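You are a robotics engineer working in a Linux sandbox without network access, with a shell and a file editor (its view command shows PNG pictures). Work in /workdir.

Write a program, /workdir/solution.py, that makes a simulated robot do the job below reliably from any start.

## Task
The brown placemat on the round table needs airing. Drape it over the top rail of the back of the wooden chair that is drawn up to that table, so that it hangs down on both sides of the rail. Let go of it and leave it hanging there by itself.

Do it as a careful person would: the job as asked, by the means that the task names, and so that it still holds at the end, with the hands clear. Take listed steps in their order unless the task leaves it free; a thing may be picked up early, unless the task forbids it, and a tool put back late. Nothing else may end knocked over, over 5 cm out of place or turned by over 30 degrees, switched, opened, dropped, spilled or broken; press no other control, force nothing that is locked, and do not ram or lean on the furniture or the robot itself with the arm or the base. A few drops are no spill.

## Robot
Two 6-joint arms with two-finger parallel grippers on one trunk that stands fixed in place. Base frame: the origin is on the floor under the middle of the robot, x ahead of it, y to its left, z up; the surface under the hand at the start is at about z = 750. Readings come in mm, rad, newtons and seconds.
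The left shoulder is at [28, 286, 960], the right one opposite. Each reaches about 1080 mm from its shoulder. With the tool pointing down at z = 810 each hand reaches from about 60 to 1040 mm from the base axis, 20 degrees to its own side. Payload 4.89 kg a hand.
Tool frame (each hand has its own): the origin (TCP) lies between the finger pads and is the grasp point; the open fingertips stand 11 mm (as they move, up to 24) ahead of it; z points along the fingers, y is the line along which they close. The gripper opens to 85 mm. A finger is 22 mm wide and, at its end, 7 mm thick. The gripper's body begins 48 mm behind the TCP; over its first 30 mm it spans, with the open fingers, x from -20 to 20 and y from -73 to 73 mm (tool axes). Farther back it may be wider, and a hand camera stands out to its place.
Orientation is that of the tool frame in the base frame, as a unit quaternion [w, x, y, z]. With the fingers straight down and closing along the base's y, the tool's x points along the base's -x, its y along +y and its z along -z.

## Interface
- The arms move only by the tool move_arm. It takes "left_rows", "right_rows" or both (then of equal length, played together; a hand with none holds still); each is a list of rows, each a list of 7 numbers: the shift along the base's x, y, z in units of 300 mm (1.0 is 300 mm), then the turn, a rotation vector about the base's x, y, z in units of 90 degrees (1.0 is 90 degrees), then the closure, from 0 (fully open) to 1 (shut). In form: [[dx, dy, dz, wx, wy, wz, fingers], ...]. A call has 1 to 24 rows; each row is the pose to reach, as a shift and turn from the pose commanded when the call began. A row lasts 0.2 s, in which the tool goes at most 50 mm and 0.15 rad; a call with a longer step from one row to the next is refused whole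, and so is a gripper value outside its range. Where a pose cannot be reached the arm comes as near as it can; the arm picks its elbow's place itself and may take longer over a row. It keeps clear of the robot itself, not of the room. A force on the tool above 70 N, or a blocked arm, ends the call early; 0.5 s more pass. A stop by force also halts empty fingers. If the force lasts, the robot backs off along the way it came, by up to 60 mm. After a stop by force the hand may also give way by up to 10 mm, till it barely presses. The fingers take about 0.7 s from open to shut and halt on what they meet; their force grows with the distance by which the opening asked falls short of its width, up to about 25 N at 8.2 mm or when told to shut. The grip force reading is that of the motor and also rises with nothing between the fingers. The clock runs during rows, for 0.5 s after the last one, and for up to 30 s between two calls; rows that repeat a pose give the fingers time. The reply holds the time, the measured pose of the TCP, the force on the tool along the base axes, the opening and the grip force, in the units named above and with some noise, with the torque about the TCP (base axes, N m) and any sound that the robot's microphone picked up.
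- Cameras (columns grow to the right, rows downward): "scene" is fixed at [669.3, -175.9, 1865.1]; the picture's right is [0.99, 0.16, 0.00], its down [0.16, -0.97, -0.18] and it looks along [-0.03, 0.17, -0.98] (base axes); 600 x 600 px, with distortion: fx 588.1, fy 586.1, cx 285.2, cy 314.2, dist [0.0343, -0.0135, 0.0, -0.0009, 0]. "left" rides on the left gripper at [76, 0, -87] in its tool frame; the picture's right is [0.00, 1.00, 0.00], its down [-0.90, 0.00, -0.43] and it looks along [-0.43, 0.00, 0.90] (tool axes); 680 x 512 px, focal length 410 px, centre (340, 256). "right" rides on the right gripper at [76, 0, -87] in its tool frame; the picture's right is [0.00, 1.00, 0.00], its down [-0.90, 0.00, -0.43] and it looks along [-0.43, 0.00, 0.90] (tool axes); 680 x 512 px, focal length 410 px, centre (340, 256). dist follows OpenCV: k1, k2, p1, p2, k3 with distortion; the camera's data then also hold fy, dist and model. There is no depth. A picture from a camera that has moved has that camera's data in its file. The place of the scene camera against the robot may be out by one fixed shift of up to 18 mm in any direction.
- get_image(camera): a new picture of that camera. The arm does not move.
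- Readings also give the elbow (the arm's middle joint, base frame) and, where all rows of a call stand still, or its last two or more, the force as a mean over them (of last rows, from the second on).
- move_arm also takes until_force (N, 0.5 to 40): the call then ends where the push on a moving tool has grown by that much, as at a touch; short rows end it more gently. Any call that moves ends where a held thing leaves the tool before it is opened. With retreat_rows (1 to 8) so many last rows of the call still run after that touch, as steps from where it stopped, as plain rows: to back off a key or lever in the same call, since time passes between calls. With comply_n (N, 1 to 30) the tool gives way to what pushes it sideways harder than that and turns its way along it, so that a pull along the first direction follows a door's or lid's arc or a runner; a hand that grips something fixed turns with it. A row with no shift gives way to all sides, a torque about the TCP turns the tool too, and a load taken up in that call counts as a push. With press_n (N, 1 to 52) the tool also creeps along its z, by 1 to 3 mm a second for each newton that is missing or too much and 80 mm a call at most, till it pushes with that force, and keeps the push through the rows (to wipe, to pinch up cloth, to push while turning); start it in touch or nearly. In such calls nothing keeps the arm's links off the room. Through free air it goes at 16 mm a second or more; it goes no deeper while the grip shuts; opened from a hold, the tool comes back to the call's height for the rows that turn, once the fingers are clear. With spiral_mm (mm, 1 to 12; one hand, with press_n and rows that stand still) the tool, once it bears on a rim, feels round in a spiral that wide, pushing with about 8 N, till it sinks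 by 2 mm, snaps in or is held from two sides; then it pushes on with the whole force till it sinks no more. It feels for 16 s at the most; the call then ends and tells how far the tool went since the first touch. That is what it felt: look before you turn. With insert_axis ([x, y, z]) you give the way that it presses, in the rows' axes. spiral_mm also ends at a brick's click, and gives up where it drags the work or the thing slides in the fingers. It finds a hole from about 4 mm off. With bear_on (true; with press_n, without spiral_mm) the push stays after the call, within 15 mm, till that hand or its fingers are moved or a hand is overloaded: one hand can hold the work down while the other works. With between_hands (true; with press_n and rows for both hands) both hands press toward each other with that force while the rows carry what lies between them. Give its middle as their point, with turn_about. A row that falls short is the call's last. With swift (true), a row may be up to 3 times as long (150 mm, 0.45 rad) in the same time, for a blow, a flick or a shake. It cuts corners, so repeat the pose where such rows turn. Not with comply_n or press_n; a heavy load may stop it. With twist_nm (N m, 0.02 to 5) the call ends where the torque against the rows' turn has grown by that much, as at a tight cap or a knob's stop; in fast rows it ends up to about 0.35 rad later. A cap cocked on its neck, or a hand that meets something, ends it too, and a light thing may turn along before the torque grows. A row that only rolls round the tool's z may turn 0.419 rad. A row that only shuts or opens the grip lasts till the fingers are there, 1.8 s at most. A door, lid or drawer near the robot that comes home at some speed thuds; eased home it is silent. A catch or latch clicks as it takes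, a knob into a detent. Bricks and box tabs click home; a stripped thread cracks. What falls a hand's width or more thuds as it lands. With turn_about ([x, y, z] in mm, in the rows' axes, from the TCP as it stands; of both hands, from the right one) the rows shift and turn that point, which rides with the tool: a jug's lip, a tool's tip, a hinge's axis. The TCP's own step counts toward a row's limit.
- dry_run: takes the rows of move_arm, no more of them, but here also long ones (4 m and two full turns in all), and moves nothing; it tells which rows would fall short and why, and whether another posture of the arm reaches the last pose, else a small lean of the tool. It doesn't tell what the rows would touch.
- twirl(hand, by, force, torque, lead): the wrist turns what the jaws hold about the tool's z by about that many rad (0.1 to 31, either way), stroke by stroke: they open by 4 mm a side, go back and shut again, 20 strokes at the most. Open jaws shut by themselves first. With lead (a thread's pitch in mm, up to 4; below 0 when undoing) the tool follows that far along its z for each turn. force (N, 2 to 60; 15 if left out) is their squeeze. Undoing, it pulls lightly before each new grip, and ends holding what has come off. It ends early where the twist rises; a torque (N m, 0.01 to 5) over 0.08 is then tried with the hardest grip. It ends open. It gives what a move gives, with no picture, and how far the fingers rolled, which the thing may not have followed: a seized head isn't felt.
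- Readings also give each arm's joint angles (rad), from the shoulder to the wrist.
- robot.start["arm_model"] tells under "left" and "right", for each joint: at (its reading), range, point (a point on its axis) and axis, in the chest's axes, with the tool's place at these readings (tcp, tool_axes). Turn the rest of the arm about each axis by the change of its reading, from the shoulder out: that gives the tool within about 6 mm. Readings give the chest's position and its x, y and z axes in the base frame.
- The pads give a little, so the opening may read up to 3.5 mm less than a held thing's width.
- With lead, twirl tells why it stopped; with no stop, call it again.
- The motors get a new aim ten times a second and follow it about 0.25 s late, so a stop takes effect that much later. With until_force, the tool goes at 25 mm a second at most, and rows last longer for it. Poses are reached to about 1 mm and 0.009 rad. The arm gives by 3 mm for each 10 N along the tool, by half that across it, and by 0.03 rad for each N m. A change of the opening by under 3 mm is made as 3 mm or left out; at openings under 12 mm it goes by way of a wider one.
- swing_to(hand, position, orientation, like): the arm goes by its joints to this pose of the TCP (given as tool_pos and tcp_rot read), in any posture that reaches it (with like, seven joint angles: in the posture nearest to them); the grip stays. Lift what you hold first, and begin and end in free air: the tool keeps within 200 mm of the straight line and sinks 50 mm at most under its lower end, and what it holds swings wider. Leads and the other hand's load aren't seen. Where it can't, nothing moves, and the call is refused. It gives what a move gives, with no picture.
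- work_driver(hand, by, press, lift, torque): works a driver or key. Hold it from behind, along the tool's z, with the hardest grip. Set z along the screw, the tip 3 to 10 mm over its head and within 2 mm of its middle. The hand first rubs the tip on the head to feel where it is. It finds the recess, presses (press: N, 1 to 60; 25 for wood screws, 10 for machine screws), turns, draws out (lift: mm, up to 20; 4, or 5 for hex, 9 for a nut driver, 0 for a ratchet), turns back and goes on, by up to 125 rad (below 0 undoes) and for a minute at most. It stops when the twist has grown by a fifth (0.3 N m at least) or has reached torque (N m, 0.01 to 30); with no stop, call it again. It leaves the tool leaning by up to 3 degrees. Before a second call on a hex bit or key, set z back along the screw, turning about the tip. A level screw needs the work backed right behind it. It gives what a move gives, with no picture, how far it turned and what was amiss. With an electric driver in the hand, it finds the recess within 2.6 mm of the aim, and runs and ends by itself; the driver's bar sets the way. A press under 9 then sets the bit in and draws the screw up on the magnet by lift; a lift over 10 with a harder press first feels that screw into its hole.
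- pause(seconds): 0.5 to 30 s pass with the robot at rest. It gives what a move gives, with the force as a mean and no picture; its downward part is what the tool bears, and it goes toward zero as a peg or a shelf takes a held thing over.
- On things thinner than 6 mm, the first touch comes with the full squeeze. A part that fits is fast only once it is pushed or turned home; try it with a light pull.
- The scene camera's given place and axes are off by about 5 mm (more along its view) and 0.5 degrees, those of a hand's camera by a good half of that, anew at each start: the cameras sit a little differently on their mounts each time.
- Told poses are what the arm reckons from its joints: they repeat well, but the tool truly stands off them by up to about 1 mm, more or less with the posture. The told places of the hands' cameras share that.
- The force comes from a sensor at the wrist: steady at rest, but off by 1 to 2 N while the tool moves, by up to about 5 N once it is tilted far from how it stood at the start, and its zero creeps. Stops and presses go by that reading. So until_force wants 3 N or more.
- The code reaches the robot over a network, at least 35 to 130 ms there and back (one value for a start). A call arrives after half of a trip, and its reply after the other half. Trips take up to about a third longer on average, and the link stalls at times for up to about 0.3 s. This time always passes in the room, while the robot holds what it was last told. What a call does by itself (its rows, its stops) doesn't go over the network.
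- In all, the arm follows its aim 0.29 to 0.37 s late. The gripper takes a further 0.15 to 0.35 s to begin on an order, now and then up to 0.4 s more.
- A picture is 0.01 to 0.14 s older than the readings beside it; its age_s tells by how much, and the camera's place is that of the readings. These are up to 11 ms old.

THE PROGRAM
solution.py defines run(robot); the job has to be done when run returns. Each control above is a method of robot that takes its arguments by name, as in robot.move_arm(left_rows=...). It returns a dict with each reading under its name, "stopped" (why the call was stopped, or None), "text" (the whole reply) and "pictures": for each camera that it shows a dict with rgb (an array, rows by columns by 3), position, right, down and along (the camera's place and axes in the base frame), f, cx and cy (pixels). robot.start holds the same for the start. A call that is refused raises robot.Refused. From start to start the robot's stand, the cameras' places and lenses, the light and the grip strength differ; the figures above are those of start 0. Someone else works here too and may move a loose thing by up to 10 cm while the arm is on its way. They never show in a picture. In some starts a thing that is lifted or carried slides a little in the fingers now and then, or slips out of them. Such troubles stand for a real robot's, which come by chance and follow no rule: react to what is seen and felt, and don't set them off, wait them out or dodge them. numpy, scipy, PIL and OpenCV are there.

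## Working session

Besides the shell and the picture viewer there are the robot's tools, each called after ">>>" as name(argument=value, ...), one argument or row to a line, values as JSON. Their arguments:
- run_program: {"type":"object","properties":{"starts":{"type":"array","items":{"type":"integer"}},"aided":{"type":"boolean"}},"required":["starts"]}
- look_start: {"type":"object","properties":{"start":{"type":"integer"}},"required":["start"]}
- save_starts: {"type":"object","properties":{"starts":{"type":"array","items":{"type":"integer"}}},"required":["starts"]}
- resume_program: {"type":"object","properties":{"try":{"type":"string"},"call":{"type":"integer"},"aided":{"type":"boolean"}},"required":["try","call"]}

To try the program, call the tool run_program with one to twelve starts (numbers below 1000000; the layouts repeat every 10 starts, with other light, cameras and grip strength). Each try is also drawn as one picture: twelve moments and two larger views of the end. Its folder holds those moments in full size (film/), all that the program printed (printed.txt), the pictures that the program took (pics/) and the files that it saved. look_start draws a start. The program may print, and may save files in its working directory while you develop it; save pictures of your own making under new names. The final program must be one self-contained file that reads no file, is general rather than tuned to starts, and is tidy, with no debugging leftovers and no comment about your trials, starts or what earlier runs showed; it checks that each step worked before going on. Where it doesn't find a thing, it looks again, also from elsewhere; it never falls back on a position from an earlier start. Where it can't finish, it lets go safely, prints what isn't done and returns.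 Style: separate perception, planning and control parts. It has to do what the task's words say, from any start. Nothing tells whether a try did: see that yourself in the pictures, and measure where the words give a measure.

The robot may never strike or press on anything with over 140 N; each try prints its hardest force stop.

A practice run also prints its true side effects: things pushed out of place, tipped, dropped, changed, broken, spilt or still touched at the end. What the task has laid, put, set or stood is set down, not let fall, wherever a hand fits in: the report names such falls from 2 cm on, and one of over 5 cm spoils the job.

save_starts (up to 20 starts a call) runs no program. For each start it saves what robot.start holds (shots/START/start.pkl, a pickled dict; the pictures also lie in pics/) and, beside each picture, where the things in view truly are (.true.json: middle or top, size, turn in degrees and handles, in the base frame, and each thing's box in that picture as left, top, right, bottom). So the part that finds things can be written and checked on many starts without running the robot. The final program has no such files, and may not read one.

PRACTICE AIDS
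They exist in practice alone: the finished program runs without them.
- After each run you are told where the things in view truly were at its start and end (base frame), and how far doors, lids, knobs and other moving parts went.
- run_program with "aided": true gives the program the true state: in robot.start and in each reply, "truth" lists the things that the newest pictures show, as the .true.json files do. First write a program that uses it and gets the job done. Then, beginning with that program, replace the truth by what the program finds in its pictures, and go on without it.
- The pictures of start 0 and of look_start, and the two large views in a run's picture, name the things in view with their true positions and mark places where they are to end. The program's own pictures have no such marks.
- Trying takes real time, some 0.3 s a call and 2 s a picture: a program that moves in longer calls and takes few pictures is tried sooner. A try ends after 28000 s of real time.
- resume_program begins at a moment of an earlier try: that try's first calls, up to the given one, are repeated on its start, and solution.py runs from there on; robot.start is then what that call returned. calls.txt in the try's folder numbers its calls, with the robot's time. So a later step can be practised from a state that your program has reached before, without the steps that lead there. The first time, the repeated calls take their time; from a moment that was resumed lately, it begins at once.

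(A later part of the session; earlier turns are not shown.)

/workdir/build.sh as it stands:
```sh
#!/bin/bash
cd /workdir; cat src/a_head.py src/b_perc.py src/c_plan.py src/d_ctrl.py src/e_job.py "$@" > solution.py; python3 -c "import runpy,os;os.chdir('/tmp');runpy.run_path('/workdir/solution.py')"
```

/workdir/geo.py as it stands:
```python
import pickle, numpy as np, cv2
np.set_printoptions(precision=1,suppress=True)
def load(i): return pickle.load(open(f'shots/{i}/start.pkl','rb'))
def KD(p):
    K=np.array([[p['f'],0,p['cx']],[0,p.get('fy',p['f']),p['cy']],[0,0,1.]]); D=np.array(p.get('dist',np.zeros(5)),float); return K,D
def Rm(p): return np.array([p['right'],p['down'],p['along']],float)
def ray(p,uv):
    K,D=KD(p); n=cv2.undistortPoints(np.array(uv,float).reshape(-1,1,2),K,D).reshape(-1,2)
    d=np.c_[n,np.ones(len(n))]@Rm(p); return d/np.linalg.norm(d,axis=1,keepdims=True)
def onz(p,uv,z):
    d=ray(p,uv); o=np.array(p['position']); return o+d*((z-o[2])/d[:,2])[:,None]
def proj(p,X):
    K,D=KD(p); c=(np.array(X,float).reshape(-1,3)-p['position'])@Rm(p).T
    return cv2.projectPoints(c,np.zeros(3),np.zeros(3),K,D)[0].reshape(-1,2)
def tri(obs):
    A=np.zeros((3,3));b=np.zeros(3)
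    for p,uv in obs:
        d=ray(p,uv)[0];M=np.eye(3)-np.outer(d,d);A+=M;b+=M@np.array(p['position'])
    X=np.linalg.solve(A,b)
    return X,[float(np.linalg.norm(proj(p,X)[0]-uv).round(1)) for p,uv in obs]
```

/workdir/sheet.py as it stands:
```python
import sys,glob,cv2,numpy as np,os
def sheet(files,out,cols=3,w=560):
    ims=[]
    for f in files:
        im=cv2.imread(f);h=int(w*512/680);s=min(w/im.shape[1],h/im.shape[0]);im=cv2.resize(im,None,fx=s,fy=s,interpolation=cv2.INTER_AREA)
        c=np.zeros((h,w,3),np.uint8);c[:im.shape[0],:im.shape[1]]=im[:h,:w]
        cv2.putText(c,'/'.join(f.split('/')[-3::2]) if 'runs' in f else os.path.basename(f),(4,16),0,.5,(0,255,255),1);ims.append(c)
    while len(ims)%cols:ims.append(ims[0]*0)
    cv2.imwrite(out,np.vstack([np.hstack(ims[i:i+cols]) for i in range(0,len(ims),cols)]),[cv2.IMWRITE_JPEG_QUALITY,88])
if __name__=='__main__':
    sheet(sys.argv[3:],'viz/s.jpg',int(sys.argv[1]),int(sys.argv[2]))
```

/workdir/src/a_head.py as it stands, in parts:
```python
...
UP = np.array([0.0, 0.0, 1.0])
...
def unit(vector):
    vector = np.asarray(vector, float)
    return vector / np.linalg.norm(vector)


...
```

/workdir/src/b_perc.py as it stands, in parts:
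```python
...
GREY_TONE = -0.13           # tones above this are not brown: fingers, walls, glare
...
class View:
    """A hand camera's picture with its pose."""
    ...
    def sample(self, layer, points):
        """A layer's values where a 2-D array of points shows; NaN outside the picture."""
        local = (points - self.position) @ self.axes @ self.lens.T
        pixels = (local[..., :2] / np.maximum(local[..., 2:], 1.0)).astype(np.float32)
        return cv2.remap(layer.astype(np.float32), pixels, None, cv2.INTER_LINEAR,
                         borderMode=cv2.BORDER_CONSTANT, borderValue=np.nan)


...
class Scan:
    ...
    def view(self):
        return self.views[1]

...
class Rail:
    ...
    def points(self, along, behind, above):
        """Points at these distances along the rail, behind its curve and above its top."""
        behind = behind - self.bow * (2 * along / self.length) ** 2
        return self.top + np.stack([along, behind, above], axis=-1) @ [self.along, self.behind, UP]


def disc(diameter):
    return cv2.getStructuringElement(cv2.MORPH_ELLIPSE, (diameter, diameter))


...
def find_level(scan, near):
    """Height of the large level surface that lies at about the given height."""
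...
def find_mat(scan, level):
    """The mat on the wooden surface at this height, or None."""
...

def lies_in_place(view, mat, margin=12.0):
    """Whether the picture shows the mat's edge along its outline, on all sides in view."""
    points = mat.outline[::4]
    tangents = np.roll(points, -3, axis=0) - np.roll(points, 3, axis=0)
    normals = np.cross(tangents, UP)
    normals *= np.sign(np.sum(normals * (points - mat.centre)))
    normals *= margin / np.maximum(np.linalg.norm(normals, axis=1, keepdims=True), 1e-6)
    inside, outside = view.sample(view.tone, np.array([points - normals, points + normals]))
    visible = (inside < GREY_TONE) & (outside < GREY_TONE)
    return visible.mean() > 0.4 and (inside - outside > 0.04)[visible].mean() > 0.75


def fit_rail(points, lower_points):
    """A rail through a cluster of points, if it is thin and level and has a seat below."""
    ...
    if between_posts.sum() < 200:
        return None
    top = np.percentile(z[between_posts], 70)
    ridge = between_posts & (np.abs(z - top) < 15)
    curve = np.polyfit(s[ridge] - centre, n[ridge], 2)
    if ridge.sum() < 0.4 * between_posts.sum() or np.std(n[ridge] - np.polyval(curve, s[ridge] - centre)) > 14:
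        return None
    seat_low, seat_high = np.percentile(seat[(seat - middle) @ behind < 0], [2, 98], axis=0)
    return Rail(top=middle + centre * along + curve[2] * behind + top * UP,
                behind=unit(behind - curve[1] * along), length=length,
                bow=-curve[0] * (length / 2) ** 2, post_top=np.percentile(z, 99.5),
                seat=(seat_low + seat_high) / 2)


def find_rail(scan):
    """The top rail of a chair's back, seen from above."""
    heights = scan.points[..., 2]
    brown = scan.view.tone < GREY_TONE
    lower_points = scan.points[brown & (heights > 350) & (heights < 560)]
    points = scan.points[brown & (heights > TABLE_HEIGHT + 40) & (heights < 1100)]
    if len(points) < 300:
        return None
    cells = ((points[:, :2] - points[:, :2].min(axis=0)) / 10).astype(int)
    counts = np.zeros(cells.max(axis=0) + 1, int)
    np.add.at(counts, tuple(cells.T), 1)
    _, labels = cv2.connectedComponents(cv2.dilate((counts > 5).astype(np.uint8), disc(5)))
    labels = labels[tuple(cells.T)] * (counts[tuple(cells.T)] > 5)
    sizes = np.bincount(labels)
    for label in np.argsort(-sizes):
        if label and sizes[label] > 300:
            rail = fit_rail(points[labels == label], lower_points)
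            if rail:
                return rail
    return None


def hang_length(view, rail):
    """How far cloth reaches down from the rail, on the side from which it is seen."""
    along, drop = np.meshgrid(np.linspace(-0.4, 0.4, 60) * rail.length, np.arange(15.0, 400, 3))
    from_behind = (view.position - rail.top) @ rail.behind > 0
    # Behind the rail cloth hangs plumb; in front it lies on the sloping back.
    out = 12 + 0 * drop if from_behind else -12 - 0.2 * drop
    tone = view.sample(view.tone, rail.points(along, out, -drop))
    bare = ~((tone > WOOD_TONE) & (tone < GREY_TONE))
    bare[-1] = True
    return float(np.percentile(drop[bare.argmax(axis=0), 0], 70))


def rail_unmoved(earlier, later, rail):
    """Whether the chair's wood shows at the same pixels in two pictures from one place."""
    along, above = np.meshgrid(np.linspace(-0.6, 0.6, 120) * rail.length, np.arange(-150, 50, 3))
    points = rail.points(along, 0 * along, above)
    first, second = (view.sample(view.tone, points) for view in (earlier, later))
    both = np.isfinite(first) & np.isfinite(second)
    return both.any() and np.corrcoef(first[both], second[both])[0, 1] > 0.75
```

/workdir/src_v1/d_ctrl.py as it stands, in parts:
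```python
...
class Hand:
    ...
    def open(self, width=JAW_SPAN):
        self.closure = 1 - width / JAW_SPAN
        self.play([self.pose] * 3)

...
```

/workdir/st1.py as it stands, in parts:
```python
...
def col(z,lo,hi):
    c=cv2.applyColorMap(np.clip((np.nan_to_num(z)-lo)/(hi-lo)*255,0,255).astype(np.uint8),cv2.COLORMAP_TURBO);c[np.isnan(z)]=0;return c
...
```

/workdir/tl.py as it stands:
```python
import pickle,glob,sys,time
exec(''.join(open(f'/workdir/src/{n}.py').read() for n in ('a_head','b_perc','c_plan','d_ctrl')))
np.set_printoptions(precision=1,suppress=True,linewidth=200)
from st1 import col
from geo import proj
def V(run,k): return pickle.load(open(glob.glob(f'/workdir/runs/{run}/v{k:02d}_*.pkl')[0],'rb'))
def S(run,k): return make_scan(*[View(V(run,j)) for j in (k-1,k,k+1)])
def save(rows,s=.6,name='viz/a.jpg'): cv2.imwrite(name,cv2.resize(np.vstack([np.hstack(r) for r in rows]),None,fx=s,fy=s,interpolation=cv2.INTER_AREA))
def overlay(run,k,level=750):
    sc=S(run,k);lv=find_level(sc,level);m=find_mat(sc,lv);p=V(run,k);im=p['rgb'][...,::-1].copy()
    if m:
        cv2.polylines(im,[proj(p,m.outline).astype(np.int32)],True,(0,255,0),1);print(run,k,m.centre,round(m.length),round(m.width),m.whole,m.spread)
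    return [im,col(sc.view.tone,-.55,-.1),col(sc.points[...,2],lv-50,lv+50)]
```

>>> run_program(
  starts=[40,41,42,43,44,45,46,47,48,49,50,51],
)

```text
start 40: the program ran to its end; ended at 70 s after 44 calls; force stops 0; side effects: none; picture: runs/009_start40/film.png
truly, at the start (base frame, mm): placemat middle [1011.0, -374.0, 752.0], its own corners [[787.0, -558.0, 753.0], [1091.0, -645.0, 755.0], [1221.0, -202.0, 756.0], [919.0, -114.0, 752.0]], 100% lying open
truly, at the end (base frame, mm): placemat middle [550.0, 253.0, 747.0], its own corners [[405.0, 184.0, 604.0], [709.0, 203.0, 619.0], [691.0, 274.0, 658.0], [392.0, 283.0, 662.0]], 19% lying open

start 41: the program ran to its end; ended at 70 s after 38 calls; force stops 0; side effects: none; picture: runs/009_start41/film.png
truly, at the start (base frame, mm): placemat middle [1011.0, -444.0, 752.0], its own corners [[788.0, -629.0, 753.0], [1091.0, -715.0, 755.0], [1222.0, -272.0, 756.0], [919.0, -185.0, 752.0]], 100% lying open
truly, at the end (base frame, mm): placemat middle [550.0, 181.0, 749.0], its own corners [[418.0, 125.0, 601.0], [707.0, 143.0, 636.0], [677.0, 198.0, 644.0], [390.0, 216.0, 658.0]], 23% lying open

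start 42: the program ran to its end; ended at 69 s after 38 calls; force stops 0; side effects: none; picture: runs/009_start42/film.png
truly, at the start (base frame, mm): placemat middle [975.0, -409.0, 752.0], its own corners [[752.0, -594.0, 753.0], [1055.0, -680.0, 755.0], [1186.0, -237.0, 756.0], [883.0, -150.0, 752.0]], 100% lying open
truly, at the end (base frame, mm): placemat middle [515.0, 218.0, 747.0], its own corners [[367.0, 149.0, 608.0], [672.0, 170.0, 620.0], [658.0, 247.0, 657.0], [360.0, 251.0, 657.0]], 19% lying open

start 43: the program ran to its end; ended at 73 s after 38 calls; force stops 0; side effects: none; picture: runs/009_start43/film.png
truly, at the start (base frame, mm): placemat middle [1011.0, -374.0, 752.0], its own corners [[787.0, -558.0, 753.0], [1091.0, -645.0, 755.0], [1221.0, -202.0, 756.0], [919.0, -114.0, 752.0]], 100% lying open
truly, at the end (base frame, mm): placemat middle [546.0, 253.0, 748.0], its own corners [[397.0, 182.0, 615.0], [703.0, 213.0, 624.0], [683.0, 314.0, 652.0], [392.0, 281.0, 651.0]], 19% lying open

start 44: the program ran to its end; ended at 67 s after 38 calls; force stops 0; side effects: none; picture: runs/009_start44/film.png
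truly, at the start (base frame, mm): placemat middle [1011.0, -444.0, 752.0], its own corners [[788.0, -629.0, 753.0], [1091.0, -715.0, 755.0], [1222.0, -272.0, 756.0], [919.0, -185.0, 752.0]], 100% lying open
truly, at the end (base frame, mm): placemat middle [550.0, 181.0, 748.0], its own corners [[414.0, 109.0, 615.0], [705.0, 141.0, 628.0], [695.0, 203.0, 648.0], [392.0, 211.0, 649.0]], 21% lying open

start 45: the program ran to its end; ended at 68 s after 38 calls; force stops 0; side effects: none; picture: runs/009_start45/film.png
truly, at the start (base frame, mm): placemat middle [975.0, -409.0, 752.0], its own corners [[752.0, -594.0, 753.0], [1055.0, -680.0, 755.0], [1186.0, -237.0, 756.0], [883.0, -150.0, 752.0]], 100% lying open
truly, at the end (base frame, mm): placemat middle [513.0, 221.0, 748.0], its own corners [[363.0, 150.0, 632.0], [668.0, 178.0, 638.0], [658.0, 233.0, 635.0], [358.0, 253.0, 638.0]], 19% lying open

start 46: the program ran to its end; ended at 69 s after 38 calls; force stops 0; side effects: none; picture: runs/009_start46/film.png
truly, at the start (base frame, mm): placemat middle [1011.0, -374.0, 752.0], its own corners [[787.0, -558.0, 753.0], [1091.0, -645.0, 755.0], [1221.0, -202.0, 756.0], [919.0, -114.0, 752.0]], 100% lying open
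truly, at the end (base frame, mm): placemat middle [552.0, 252.0, 749.0], its own corners [[414.0, 181.0, 615.0], [707.0, 208.0, 629.0], [698.0, 271.0, 649.0], [391.0, 276.0, 651.0]], 20% lying open

start 47: the program ran to its end; ended at 71 s after 38 calls; force stops 0; side effects: none; picture: runs/009_start47/film.png
truly, at the start (base frame, mm): placemat middle [1011.0, -444.0, 752.0], its own corners [[788.0, -629.0, 753.0], [1091.0, -715.0, 755.0], [1222.0, -272.0, 756.0], [919.0, -185.0, 752.0]], 100% lying open
truly, at the end (base frame, mm): placemat middle [548.0, 182.0, 749.0], its own corners [[407.0, 118.0, 617.0], [706.0, 146.0, 638.0], [682.0, 225.0, 640.0], [386.0, 214.0, 649.0]], 21% lying open

start 48: the program ran to its end; ended at 68 s after 38 calls; force stops 0; side effects: none; picture: runs/009_start48/film.png
truly, at the start (base frame, mm): placemat middle [976.0, -409.0, 752.0], its own corners [[752.0, -593.0, 753.0], [1056.0, -680.0, 755.0], [1186.0, -237.0, 756.0], [883.0, -149.0, 752.0]], 100% lying open
truly, at the end (base frame, mm): placemat middle [517.0, 217.0, 749.0], its own corners [[376.0, 156.0, 617.0], [677.0, 167.0, 638.0], [656.0, 251.0, 643.0], [358.0, 253.0, 647.0]], 20% lying open

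start 49: the program ran to its end; ended at 73 s after 38 calls; force stops 0; side effects: none; picture: runs/009_start49/film.png
truly, at the start (base frame, mm): placemat middle [1011.0, -374.0, 752.0], its own corners [[787.0, -558.0, 753.0], [1091.0, -645.0, 755.0], [1221.0, -202.0, 756.0], [919.0, -114.0, 752.0]], 100% lying open
truly, at the end (base frame, mm): placemat middle [550.0, 252.0, 747.0], its own corners [[408.0, 186.0, 595.0], [712.0, 200.0, 617.0], [686.0, 279.0, 662.0], [396.0, 283.0, 665.0]], 20% lying open

start 50: the program ran to its end; ended at 104 s after 60 calls; force stops 0; side effects: none; picture: runs/009_start50/film.png
truly, at the start (base frame, mm): placemat middle [1011.0, -373.0, 752.0], its own corners [[788.0, -558.0, 753.0], [1091.0, -645.0, 755.0], [1222.0, -201.0, 756.0], [919.0, -114.0, 752.0]], 100% lying open
truly, at the end (base frame, mm): placemat middle [548.0, 254.0, 748.0], its own corners [[400.0, 185.0, 620.0], [706.0, 214.0, 633.0], [689.0, 307.0, 647.0], [394.0, 275.0, 642.0]], 19% lying open
Trying again: the placemat has been moved
Trying again: the placemat has been moved

start 51: the program ran to its end; ended at 99 s after 52 calls; force stops 0; side effects: none; picture: runs/009_start51/film.png
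truly, at the start (base frame, mm): placemat middle [1011.0, -444.0, 752.0], its own corners [[788.0, -629.0, 753.0], [1091.0, -715.0, 755.0], [1222.0, -272.0, 756.0], [919.0, -185.0, 752.0]], 100% lying open
truly, at the end (base frame, mm): placemat middle [547.0, 183.0, 748.0], its own corners [[398.0, 113.0, 622.0], [704.0, 143.0, 632.0], [689.0, 229.0, 646.0], [395.0, 212.0, 641.0]], 19% lying open
```

```bash
cd /workdir && for s in 40 50 51; do echo == $s; grep -v '^   ' runs/009_start$s/log.txt; done; echo; for s in $(seq 40 51); do echo $s $(grep hang_length runs/009_start$s/log.txt | cut -d' ' -f2) $(grep ' right ' runs/009_start$s/log.txt | grep -o ' w [0-9.]*' | awk '$2<20{printf "%s ",$2}'); done; python3 sheet.py 4 400 $(for s in 40 41 42 45 49 50; do ls runs/009_start$s/pics/*.png | tail -2; done)
```

```text
== 40
find_rail [552.8 264.6 849.5] behind [-4.  99.9 -0. ] len 369 bow 30 post 874 seat [563.8  -2.7 448. ]
find_level 744.8
find_mat [1015.1 -371.2  744.8] 463x321 along [30.8 95.1  0. ] whole True spread True
nearer_pinch [ 954.4 -559.   744.8] 166 396
can_pinch True
lies_in_place True
find_rail None
find_rail [551.4 262.2 846.9] behind [-5.1 99.9  0. ] len 368 bow 26 post 876 seat [564.    0.3 450.6]
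rail_unmoved True
hang_length 120.9
hang_length 261.0
== 50
find_rail [549.5 265.  849.5] behind [-5.8 99.8  0. ] len 364 bow 33 post 876 seat [558.3   2.1 449.2]
find_level 758.5
find_mat [1013.9 -377.4  758.5] 459x318 along [31.3 95.   0. ] whole True spread True
nearer_pinch [ 952.7 -563.1  758.5] 164 393
can_pinch True
lies_in_place False
find_level 756.7
find_mat [1015.3 -377.5  756.7] 460x320 along [30.6 95.2  0. ] whole True spread True
nearer_pinch [ 955.6 -563.5  756.7] 164 392
can_pinch True
lies_in_place False
find_level 754.4
find_mat [1016.4 -377.2  754.4] 461x320 along [30.4 95.3  0. ] whole True spread True
nearer_pinch [ 956.8 -563.9  754.4] 165 395
can_pinch True
lies_in_place True
find_rail [548.5 265.  847.1] behind [-5.6 99.8  0. ] len 366 bow 33 post 873 seat [559.1  -0.2 447.5]
rail_unmoved True
hang_length 219.0
hang_length 267.0
== 51
find_rail [546.7 197.3 850.3] behind [-4.4 99.9 -0. ] len 363 bow 34 post 875 seat [557.2 -80.7 450.8]
find_level 753.7
find_mat [1015.6 -447.2  753.7] 461x319 along [30.5 95.2  0. ] whole True spread True
nearer_pinch [ 955.8 -634.2  753.7] 164 393
can_pinch False
nearer_pinch [ 955.8 -634.2  753.7] 164 393
nearer_pinch [ 894.7 -408.5  753.7] 96 257
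can_pinch True
lies_in_place True
find_level 752.4
find_mat [ 931.  -414.2  752.4] 458x319 along [25.6 96.7  0. ] whole True spread True
nearer_pinch [ 881.1 -602.5  752.4] 164 392
can_pinch True
lies_in_place True
find_rail [547.  195.3 846.6] behind [-5.4 99.9  0. ] len 366 bow 32 post 874 seat [553.6 -72.  446.4]
rail_unmoved True
hang_length 225.0
hang_length 264.0

40 120.9 261.0 3.5 3.5 3.5 3.5 3.5 3.5 3.5
41 234.0 288.0 8.0 6.4 3.5 3.5 3.5 3.5 3.5
42 228.0 264.0 3.5 3.5 3.5 3.5 3.5 3.5 3.5
43 231.0 258.0 4.8 4.5 4.5 4.5 4.5 4.5 4.5
44 237.0 291.0 3.5 3.5 3.5 3.5 3.5 3.5 3.5
45 227.7 300.0 8.8 8.4 8.4 8.0 8.4 8.4 8.4
46 237.0 258.9 6.4 3.7 3.7 3.7 3.7 3.7 3.7
47 219.0 238.8 8.0 7.7 7.7 7.2 7.7 7.7 7.7
48 225.9 261.0 8.3 8.3 8.3 7.7 7.7 7.7 7.7
49 228.0 258.0 3.6 3.6 3.6 3.6 3.6 3.6 3.6
50 219.0 267.0 7.9 7.7 7.2 7.2 7.2 7.7 7.7
51 225.0 264.0 3.8 3.8 7.7 7.3 6.6 6.6 6.6 7.3 7.3
```

View /workdir/viz/s.jpg

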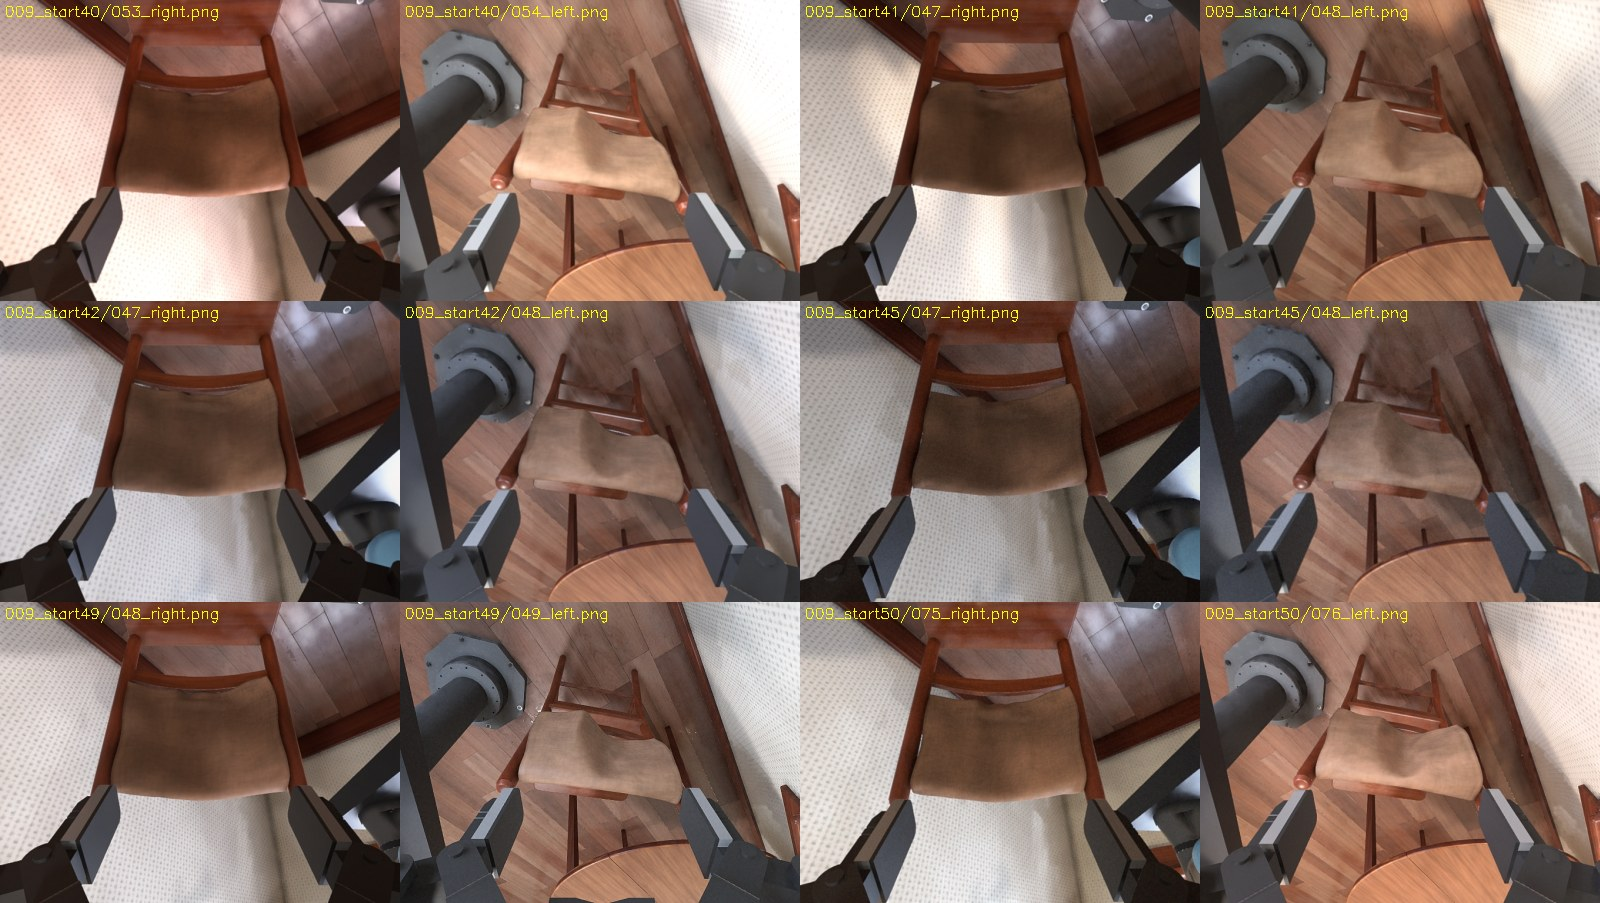

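```bash
cd /workdir && cat >> tl.py <<'E'
def events(run):
    """list of (function name, last view index, line)"""
    out=[];k=0
    for l in open(f'/workdir/runs/{run}/log.txt'):
        if l.startswith('   view'): k=int(l.split()[1])
        elif not l.startswith(' '): out.append((l.split()[0],k,l.strip()))
    return out
E
cat > t_g2.py <<'E'
from tl import *
rows=[]
run='009_start50';ev=events(run)
km=[k for n,k,l in ev if n=='find_mat'][0];kl=[k for n,k,l in ev if n=='lies_in_place'][0]
sc=S(run,km-1);m=find_mat(sc,find_level(sc,750));p=V(run,kl);im=p['rgb'][...,::-1].copy()
cv2.polylines(im,[proj(p,m.outline).astype(np.int32)],True,(0,255,0),1)
rows.append([im,col(View(p).tone,-.6,-.1)])
run='009_start40';ev=events(run)
k=[k for n,k,l in ev if l=='find_rail None'][0];sc=S(run,k-1)
rows.append([sc.view.rgb[...,::-1],col(sc.points[...,2],350,950)])
k=[k for n,k,l in ev if n=='hang_length'];a=View(V(run,k[0]))
rows.append([col(sc.view.tone,-.9,-.1),col(a.tone,-.9,-.1)])
save(rows,.8)
E
python3 t_g2.py; sed -n '/def col/,/^def/p' st1.py | head
```

```text
def col(z,lo,hi):
    c=cv2.applyColorMap(np.clip((np.nan_to_num(z)-lo)/(hi-lo)*255,0,255).astype(np.uint8),cv2.COLORMAP_TURBO);c[np.isnan(z)]=0;return c
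if __name__=='__main__':
  rows=[]
  for i in (1,5,9):
    t=time.time()
    P=[L(i,f'c{k}') for k in range(3)];X=cloud(P)
    Q=[L(i,f'm{k}') for k in range(3)];Y=cloud(Q);print(time.time()-t,np.nanmedian(Y[100:300,250:450,2]))
    rows.append(np.hstack([P[1]['rgb'][...,::-1],col(X[...,2],300,950),Q[1]['rgb'][...,::-1],col(Y[...,2],700,800)]))
  cv2.imwrite('viz/a.jpg',cv2.resize(np.vstack(rows),None,fx=.65,fy=.65,interpolation=cv2.INTER_AREA))
```

View /workdir/viz/a.jpg

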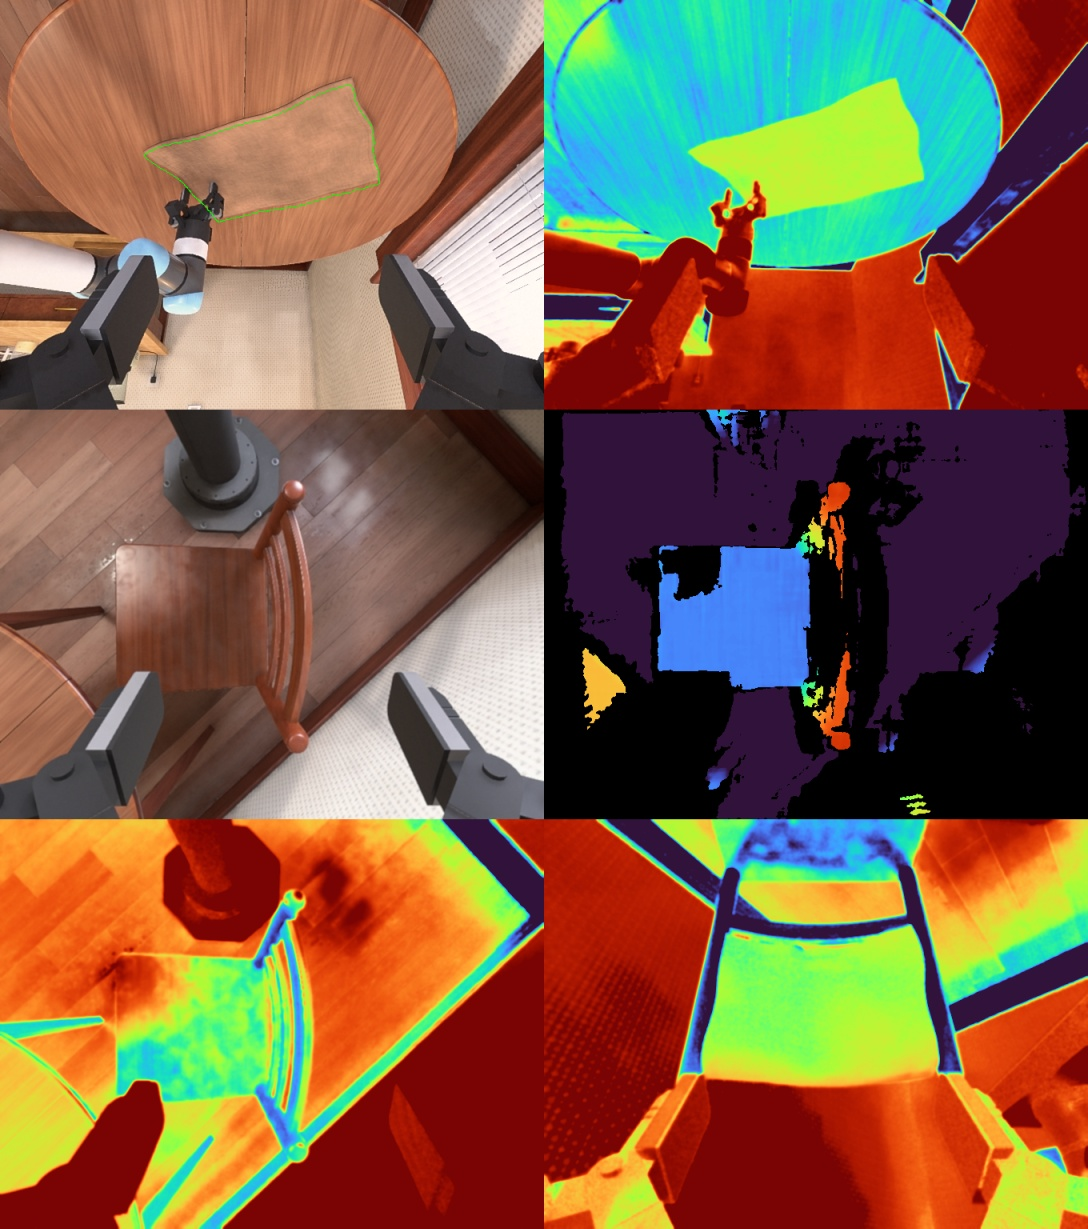

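```bash
cd /workdir && python3 - <<'E'
p='src/b_perc.py';s=open(p).read()
s=s.replace("def lies_in_place(view, mat, margin=12.0):","def lies_in_place(view, mat, margin=22.0):")
i=s.index("    _, labels = cv2.connectedComponents(");j=s.index("def hang_length")
s=s[:i]+'''    solid = (counts > 5).astype(np.uint8)
    for bridged in (17, 5):     # stereo leaves gaps in so thin a thing
        labels = (cv2.connectedComponents(cv2.dilate(solid, disc(bridged)))[1] * solid)[tuple(cells.T)]
        sizes = np.bincount(labels)
        for label in np.argsort(-sizes):
            rail = label and sizes[label] > 300 and fit_rail(points[labels == label], lower_points)
            if rail:
                return rail
    return None


'''+s[j:]
s=s.replace('''    return Rail(top=middle + centre * along + curve[2] * behind + top * UP,
                behind=unit(behind - curve[1] * along), length=length,
                bow=-curve[0] * (length / 2) ** 2, post_top=np.percentile(z, 99.5),
                seat=(seat_low + seat_high) / 2)
''','''    rail = Rail(top=middle + centre * along + curve[2] * behind + top * UP,
                behind=unit(behind - curve[1] * along), length=length,
                bow=-curve[0] * (length / 2) ** 2, post_top=np.percentile(z, 99.5),
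                seat=(seat_low + seat_high) / 2)
    return rail if abs((rail.seat - rail.top) @ rail.along) < 40 else None
''')
i=s.index('def hang_length');j=s.index('def rail_unmoved')
s=s[:i]+'''def hang_length(view, rail):
    """How far cloth reaches down from the rail, on the side from which it is seen."""
    share, drop = np.meshgrid(np.linspace(-0.55, 0.55, 80), np.arange(15.0, 400, 3))
    from_behind = (view.position - rail.top) @ rail.behind > 0
    # Behind the rail cloth hangs plumb; in front it lies on the sloping back.
    out = np.full_like(drop, 12) if from_behind else -12 - 0.2 * drop
    tone = view.sample(view.tone, rail.points(share * rail.length, out, -drop))
    at_posts = np.abs(share[0]) > 0.4
    wood = np.nanpercentile(tone[:60, at_posts], 15)
    bare = ~((tone > wood + 0.2) & (tone < GREY_TONE))[:, ~at_posts]
    bare[-1] = True
    return float(np.percentile(drop[bare.argmax(axis=0), 0], 70))


'''+s[j:]
open(p,'w').write(s)
E
cat > t_g3.py <<'E'
from tl import *
import copy
def share(view,mat,margin):
    points = mat.outline[::4]
    tangents = np.roll(points, -3, axis=0) - np.roll(points, 3, axis=0)
    normals = np.cross(tangents, UP)
    normals *= np.sign(np.sum(normals * (points - mat.centre)))
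    normals *= margin / np.maximum(np.linalg.norm(normals, axis=1, keepdims=True), 1e-6)
    inside, outside = view.sample(view.tone, np.array([points - normals, points + normals]))
    visible = (inside < GREY_TONE) & (outside < GREY_TONE)
    return round(100*(inside - outside > 0.04)[visible].mean())
for s in range(40,52):
    run=f'009_start{s}';ev=events(run)
    rails=[find_rail(S(run,k-1)) for n,k,l in ev if n=='find_rail'];r=rails[-1]
    km=[k for n,k,l in ev if n=='find_mat'][0];kl=[k for n,k,l in ev if n=='lies_in_place'][0]
    sc=S(run,km-1);m=find_mat(sc,find_level(sc,750));v=View(V(run,kl))
    sh=[]
    for d in (m.along,-m.along,m.across,-m.across):
        m2=copy.copy(m);m2.outline=m.outline+40*d;m2.centre=m.centre+40*d;sh.append(share(v,m2,22))
    kh=[k for n,k,l in ev if n=='hang_length'];kb=[k for n,k,l in ev if n=='rail_unmoved'][0]
    print(s,[None if x is None else (x.top.round().tolist(),round((x.seat-x.top)@x.along)) for x in rails],share(v,m,12),share(v,m,22),sh,[round(hang_length(View(V(run,k)),r)) for k in kh+[kb-1]])
E
python3 t_g3.py
```

```text
40 [([553.0, 265.0, 849.0], 0), ([551.0, 256.0, 838.0], -3), ([551.0, 262.0, 847.0], -1)] 77 97 [57, 76, 36, 25] [228, 258, 15]
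41 [([549.0, 195.0, 850.0], -4), ([550.0, 193.0, 847.0], -4)] 97 98 [61, 63, 31, 34] [234, 204, 15]
42 [([515.0, 232.0, 851.0], -9), ([513.0, 232.0, 847.0], -6)] 98 98 [61, 64, 30, 34] [231, 15, 15]
43 [([546.0, 269.0, 852.0], -6), ([546.0, 271.0, 848.0], -7)] 96 98 [61, 63, 30, 35] [234, 15, 15]
44 [([549.0, 196.0, 857.0], -7), ([548.0, 195.0, 855.0], -4)] 98 99 [61, 63, 30, 35] [237, 276, 15]
45 [([514.0, 230.0, 853.0], -5), ([516.0, 232.0, 852.0], -2)] 98 99 [61, 62, 30, 37] [234, 285, 15]
46 [([549.0, 270.0, 852.0], 1), ([550.0, 271.0, 853.0], -3)] 98 99 [62, 63, 35, 40] [240, 258, 15]
47 [([548.0, 190.0, 850.0], -8), ([548.0, 190.0, 847.0], -5)] 100 99 [61, 64, 29, 35] [222, 111, 15]
48 [([517.0, 231.0, 847.0], -10), ([516.0, 231.0, 846.0], 2)] 97 98 [61, 62, 31, 33] [228, 57, 15]
49 [([547.0, 267.0, 841.0], -4), ([548.0, 268.0, 838.0], -8)] 99 99 [62, 63, 30, 36] [231, 246, 15]
50 [([549.0, 265.0, 850.0], -6), ([549.0, 265.0, 847.0], -4)] 55 97 [60, 60, 29, 50] [222, 15, 15]
51 [([547.0, 197.0, 850.0], -2), ([547.0, 195.0, 847.0], -8)] 89 99 [58, 60, 35, 39] [225, 15, 15]
```

```bash
cd /workdir && cat > t_g4.py <<'E'
from tl import *
np.set_printoptions(precision=2)
rows=[]
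for s in range(40,52):
    run=f'009_start{s}';ev=events(run)
    r=find_rail(S(run,[k for n,k,l in ev if n=='find_rail'][-1]-1));pickle.dump(r.__dict__,open(f'runs/{run}/rail.pkl','wb'))
    kh=[k for n,k,l in ev if n=='hang_length'];kb=[k for n,k,l in ev if n=='rail_unmoved'][0]
    o=[];row=[]
    for k in kh+[kb-1]:
        view=View(V(run,k))
        share, drop = np.meshgrid(np.linspace(-0.6, 0.6, 160), np.arange(-30.0, 400, 3))
        fb = (view.position - r.top) @ r.behind > 0
        out = np.full_like(drop, 12) if fb else -12 - 0.2 * drop
        tone = view.sample(view.tone, r.points(share * r.length, out, -drop))
        ap=(np.abs(share[0]) > 0.4)&(np.abs(share[0])<.55)
        o.append(np.r_[np.nanpercentile(tone[15:75,ap],[2,15]),np.nanpercentile(tone[15:60,np.abs(share[0])<.35],[3,50]),np.nanpercentile(view.tone,[1,3])])
        row.append(col(tone,-.9,-.1))
    print(s,*o)
    rows.append(np.vstack(row))
save([rows],.8)
E
python3 t_g4.py
```

```text
40 [-1.2  -0.94 -0.54 -0.52 -1.04 -0.94] [-0.76 -0.67 -0.31 -0.24 -0.67 -0.58] [-0.81 -0.7  -0.75 -0.58 -0.68 -0.62]
41 [-1.1  -0.86 -0.44 -0.41 -0.99 -0.89] [-0.79 -0.47 -0.34 -0.27 -0.73 -0.62] [-0.88 -0.73 -0.75 -0.57 -0.72 -0.65]
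42 [-0.95 -0.79 -0.38 -0.36 -0.88 -0.82] [-0.7  -0.36 -0.27 -0.23 -0.65 -0.55] [-0.74 -0.66 -0.68 -0.47 -0.63 -0.57]
43 [-1.14 -0.86 -0.47 -0.43 -1.   -0.87] [-0.81 -0.41 -0.38 -0.29 -0.76 -0.67] [-0.97 -0.78 -0.77 -0.64 -0.76 -0.69]
44 [-0.95 -0.84 -0.41 -0.38 -0.91 -0.87] [-0.71 -0.46 -0.27 -0.22 -0.65 -0.55] [-0.8  -0.67 -0.68 -0.49 -0.64 -0.58]
45 [-0.99 -0.81 -0.38 -0.34 -0.95 -0.86] [-0.71 -0.44 -0.27 -0.22 -0.64 -0.53] [-0.74 -0.64 -0.68 -0.48 -0.62 -0.56]
46 [-1.26 -0.91 -0.47 -0.42 -1.05 -0.93] [-0.84 -0.66 -0.28 -0.23 -0.73 -0.63] [-0.85 -0.81 -0.72 -0.6  -0.72 -0.66]
47 [-1.11 -0.86 -0.42 -0.4  -1.01 -0.87] [-0.7  -0.4  -0.29 -0.19 -0.63 -0.56] [-0.82 -0.67 -0.68 -0.57 -0.65 -0.6 ]
48 [-1.03 -0.82 -0.4  -0.37 -0.93 -0.86] [-0.74 -0.43 -0.32 -0.26 -0.68 -0.6 ] [-0.88 -0.73 -0.73 -0.53 -0.69 -0.62]
49 [-1.02 -0.8  -0.4  -0.38 -0.92 -0.83] [-0.71 -0.48 -0.27 -0.21 -0.66 -0.55] [-0.77 -0.67 -0.67 -0.5  -0.65 -0.58]
50 [-0.92 -0.81 -0.39 -0.36 -0.9  -0.83] [-0.76 -0.44 -0.34 -0.27 -0.7  -0.62] [-0.84 -0.72 -0.75 -0.58 -0.71 -0.65]
51 [-0.97 -0.76 -0.38 -0.36 -0.91 -0.84] [-0.77 -0.41 -0.32 -0.28 -0.72 -0.61] [-0.85 -0.72 -0.73 -0.53 -0.7  -0.62]
```

View /workdir/viz/a.jpg

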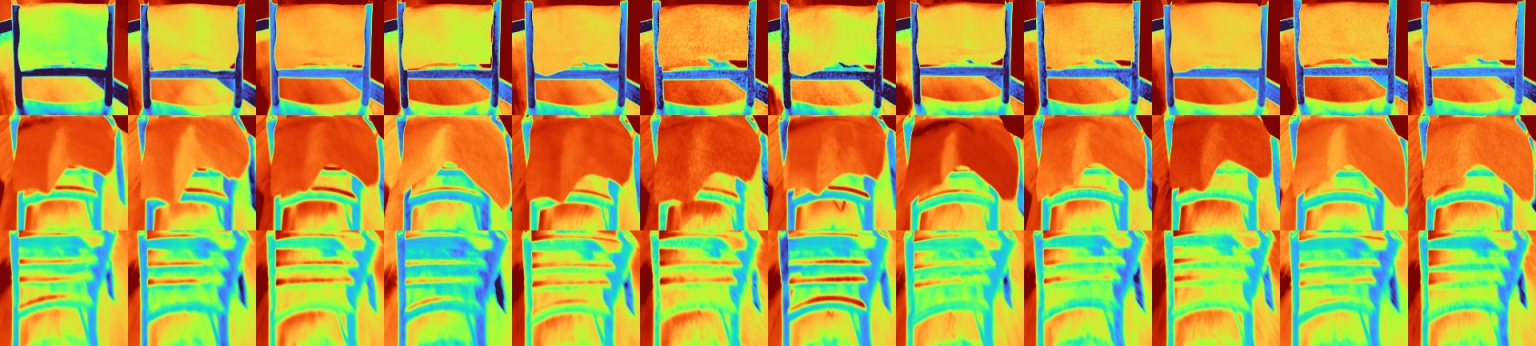

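```bash
cd /workdir && cat > t_g5.py <<'E'
from tl import *
np.set_printoptions(precision=2)
A=[]
def stats(view,m):
    g=m.centre+np.stack(np.meshgrid(np.linspace(-190,190,40),np.linspace(-120,120,40)),-1)@[m.along,m.across]
    t=view.sample(view.tone,g)
    ring=m.centre+(m.outline-m.centre)*1.25
    w=view.sample(view.tone,ring[None])
    pad=np.r_[view.tone[395:420,150:165].ravel(),view.tone[395:420,515:530].ravel()]
    return np.r_[np.nanpercentile(t,[1,50,99]),np.nanpercentile(w,[50]),np.percentile(pad,[10,50])]
for run in sorted(glob.glob('runs/008*')+glob.glob('runs/009*')):
    run=run[5:];sc=S(run,5);m=find_mat(sc,find_level(sc,750));a=stats(sc.view,m)
    ks=[k for n,k,l in events(run) if n in('lies_in_place','in')]
    b=stats(View(V(run,ks[0])),m) if ks else a*np.nan
    A.append(np.r_[a,b])
A=np.array(A);print(np.nanmin(A,0));print(np.nanmean(A,0));print(np.nanmax(A,0));print(np.nanstd(A,0));print((A[:,1]-A[:,3]).min())
E
python3 t_g5.py
```

```text
[-0.4  -0.39 -0.35 -0.51 -0.27 -0.2  -0.39 -0.37 -0.19 -0.49 -0.2  -0.17]
[-0.31 -0.28 -0.26 -0.41 -0.11 -0.05 -0.31 -0.29 -0.04 -0.4  -0.1  -0.08]
[-0.24 -0.21 -0.2  -0.34 -0.    0.02 -0.25 -0.24  0.3  -0.35 -0.04 -0.02]
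[0.03 0.04 0.03 0.04 0.06 0.05 0.03 0.03 0.11 0.03 0.04 0.04]
0.11093494296073914
```

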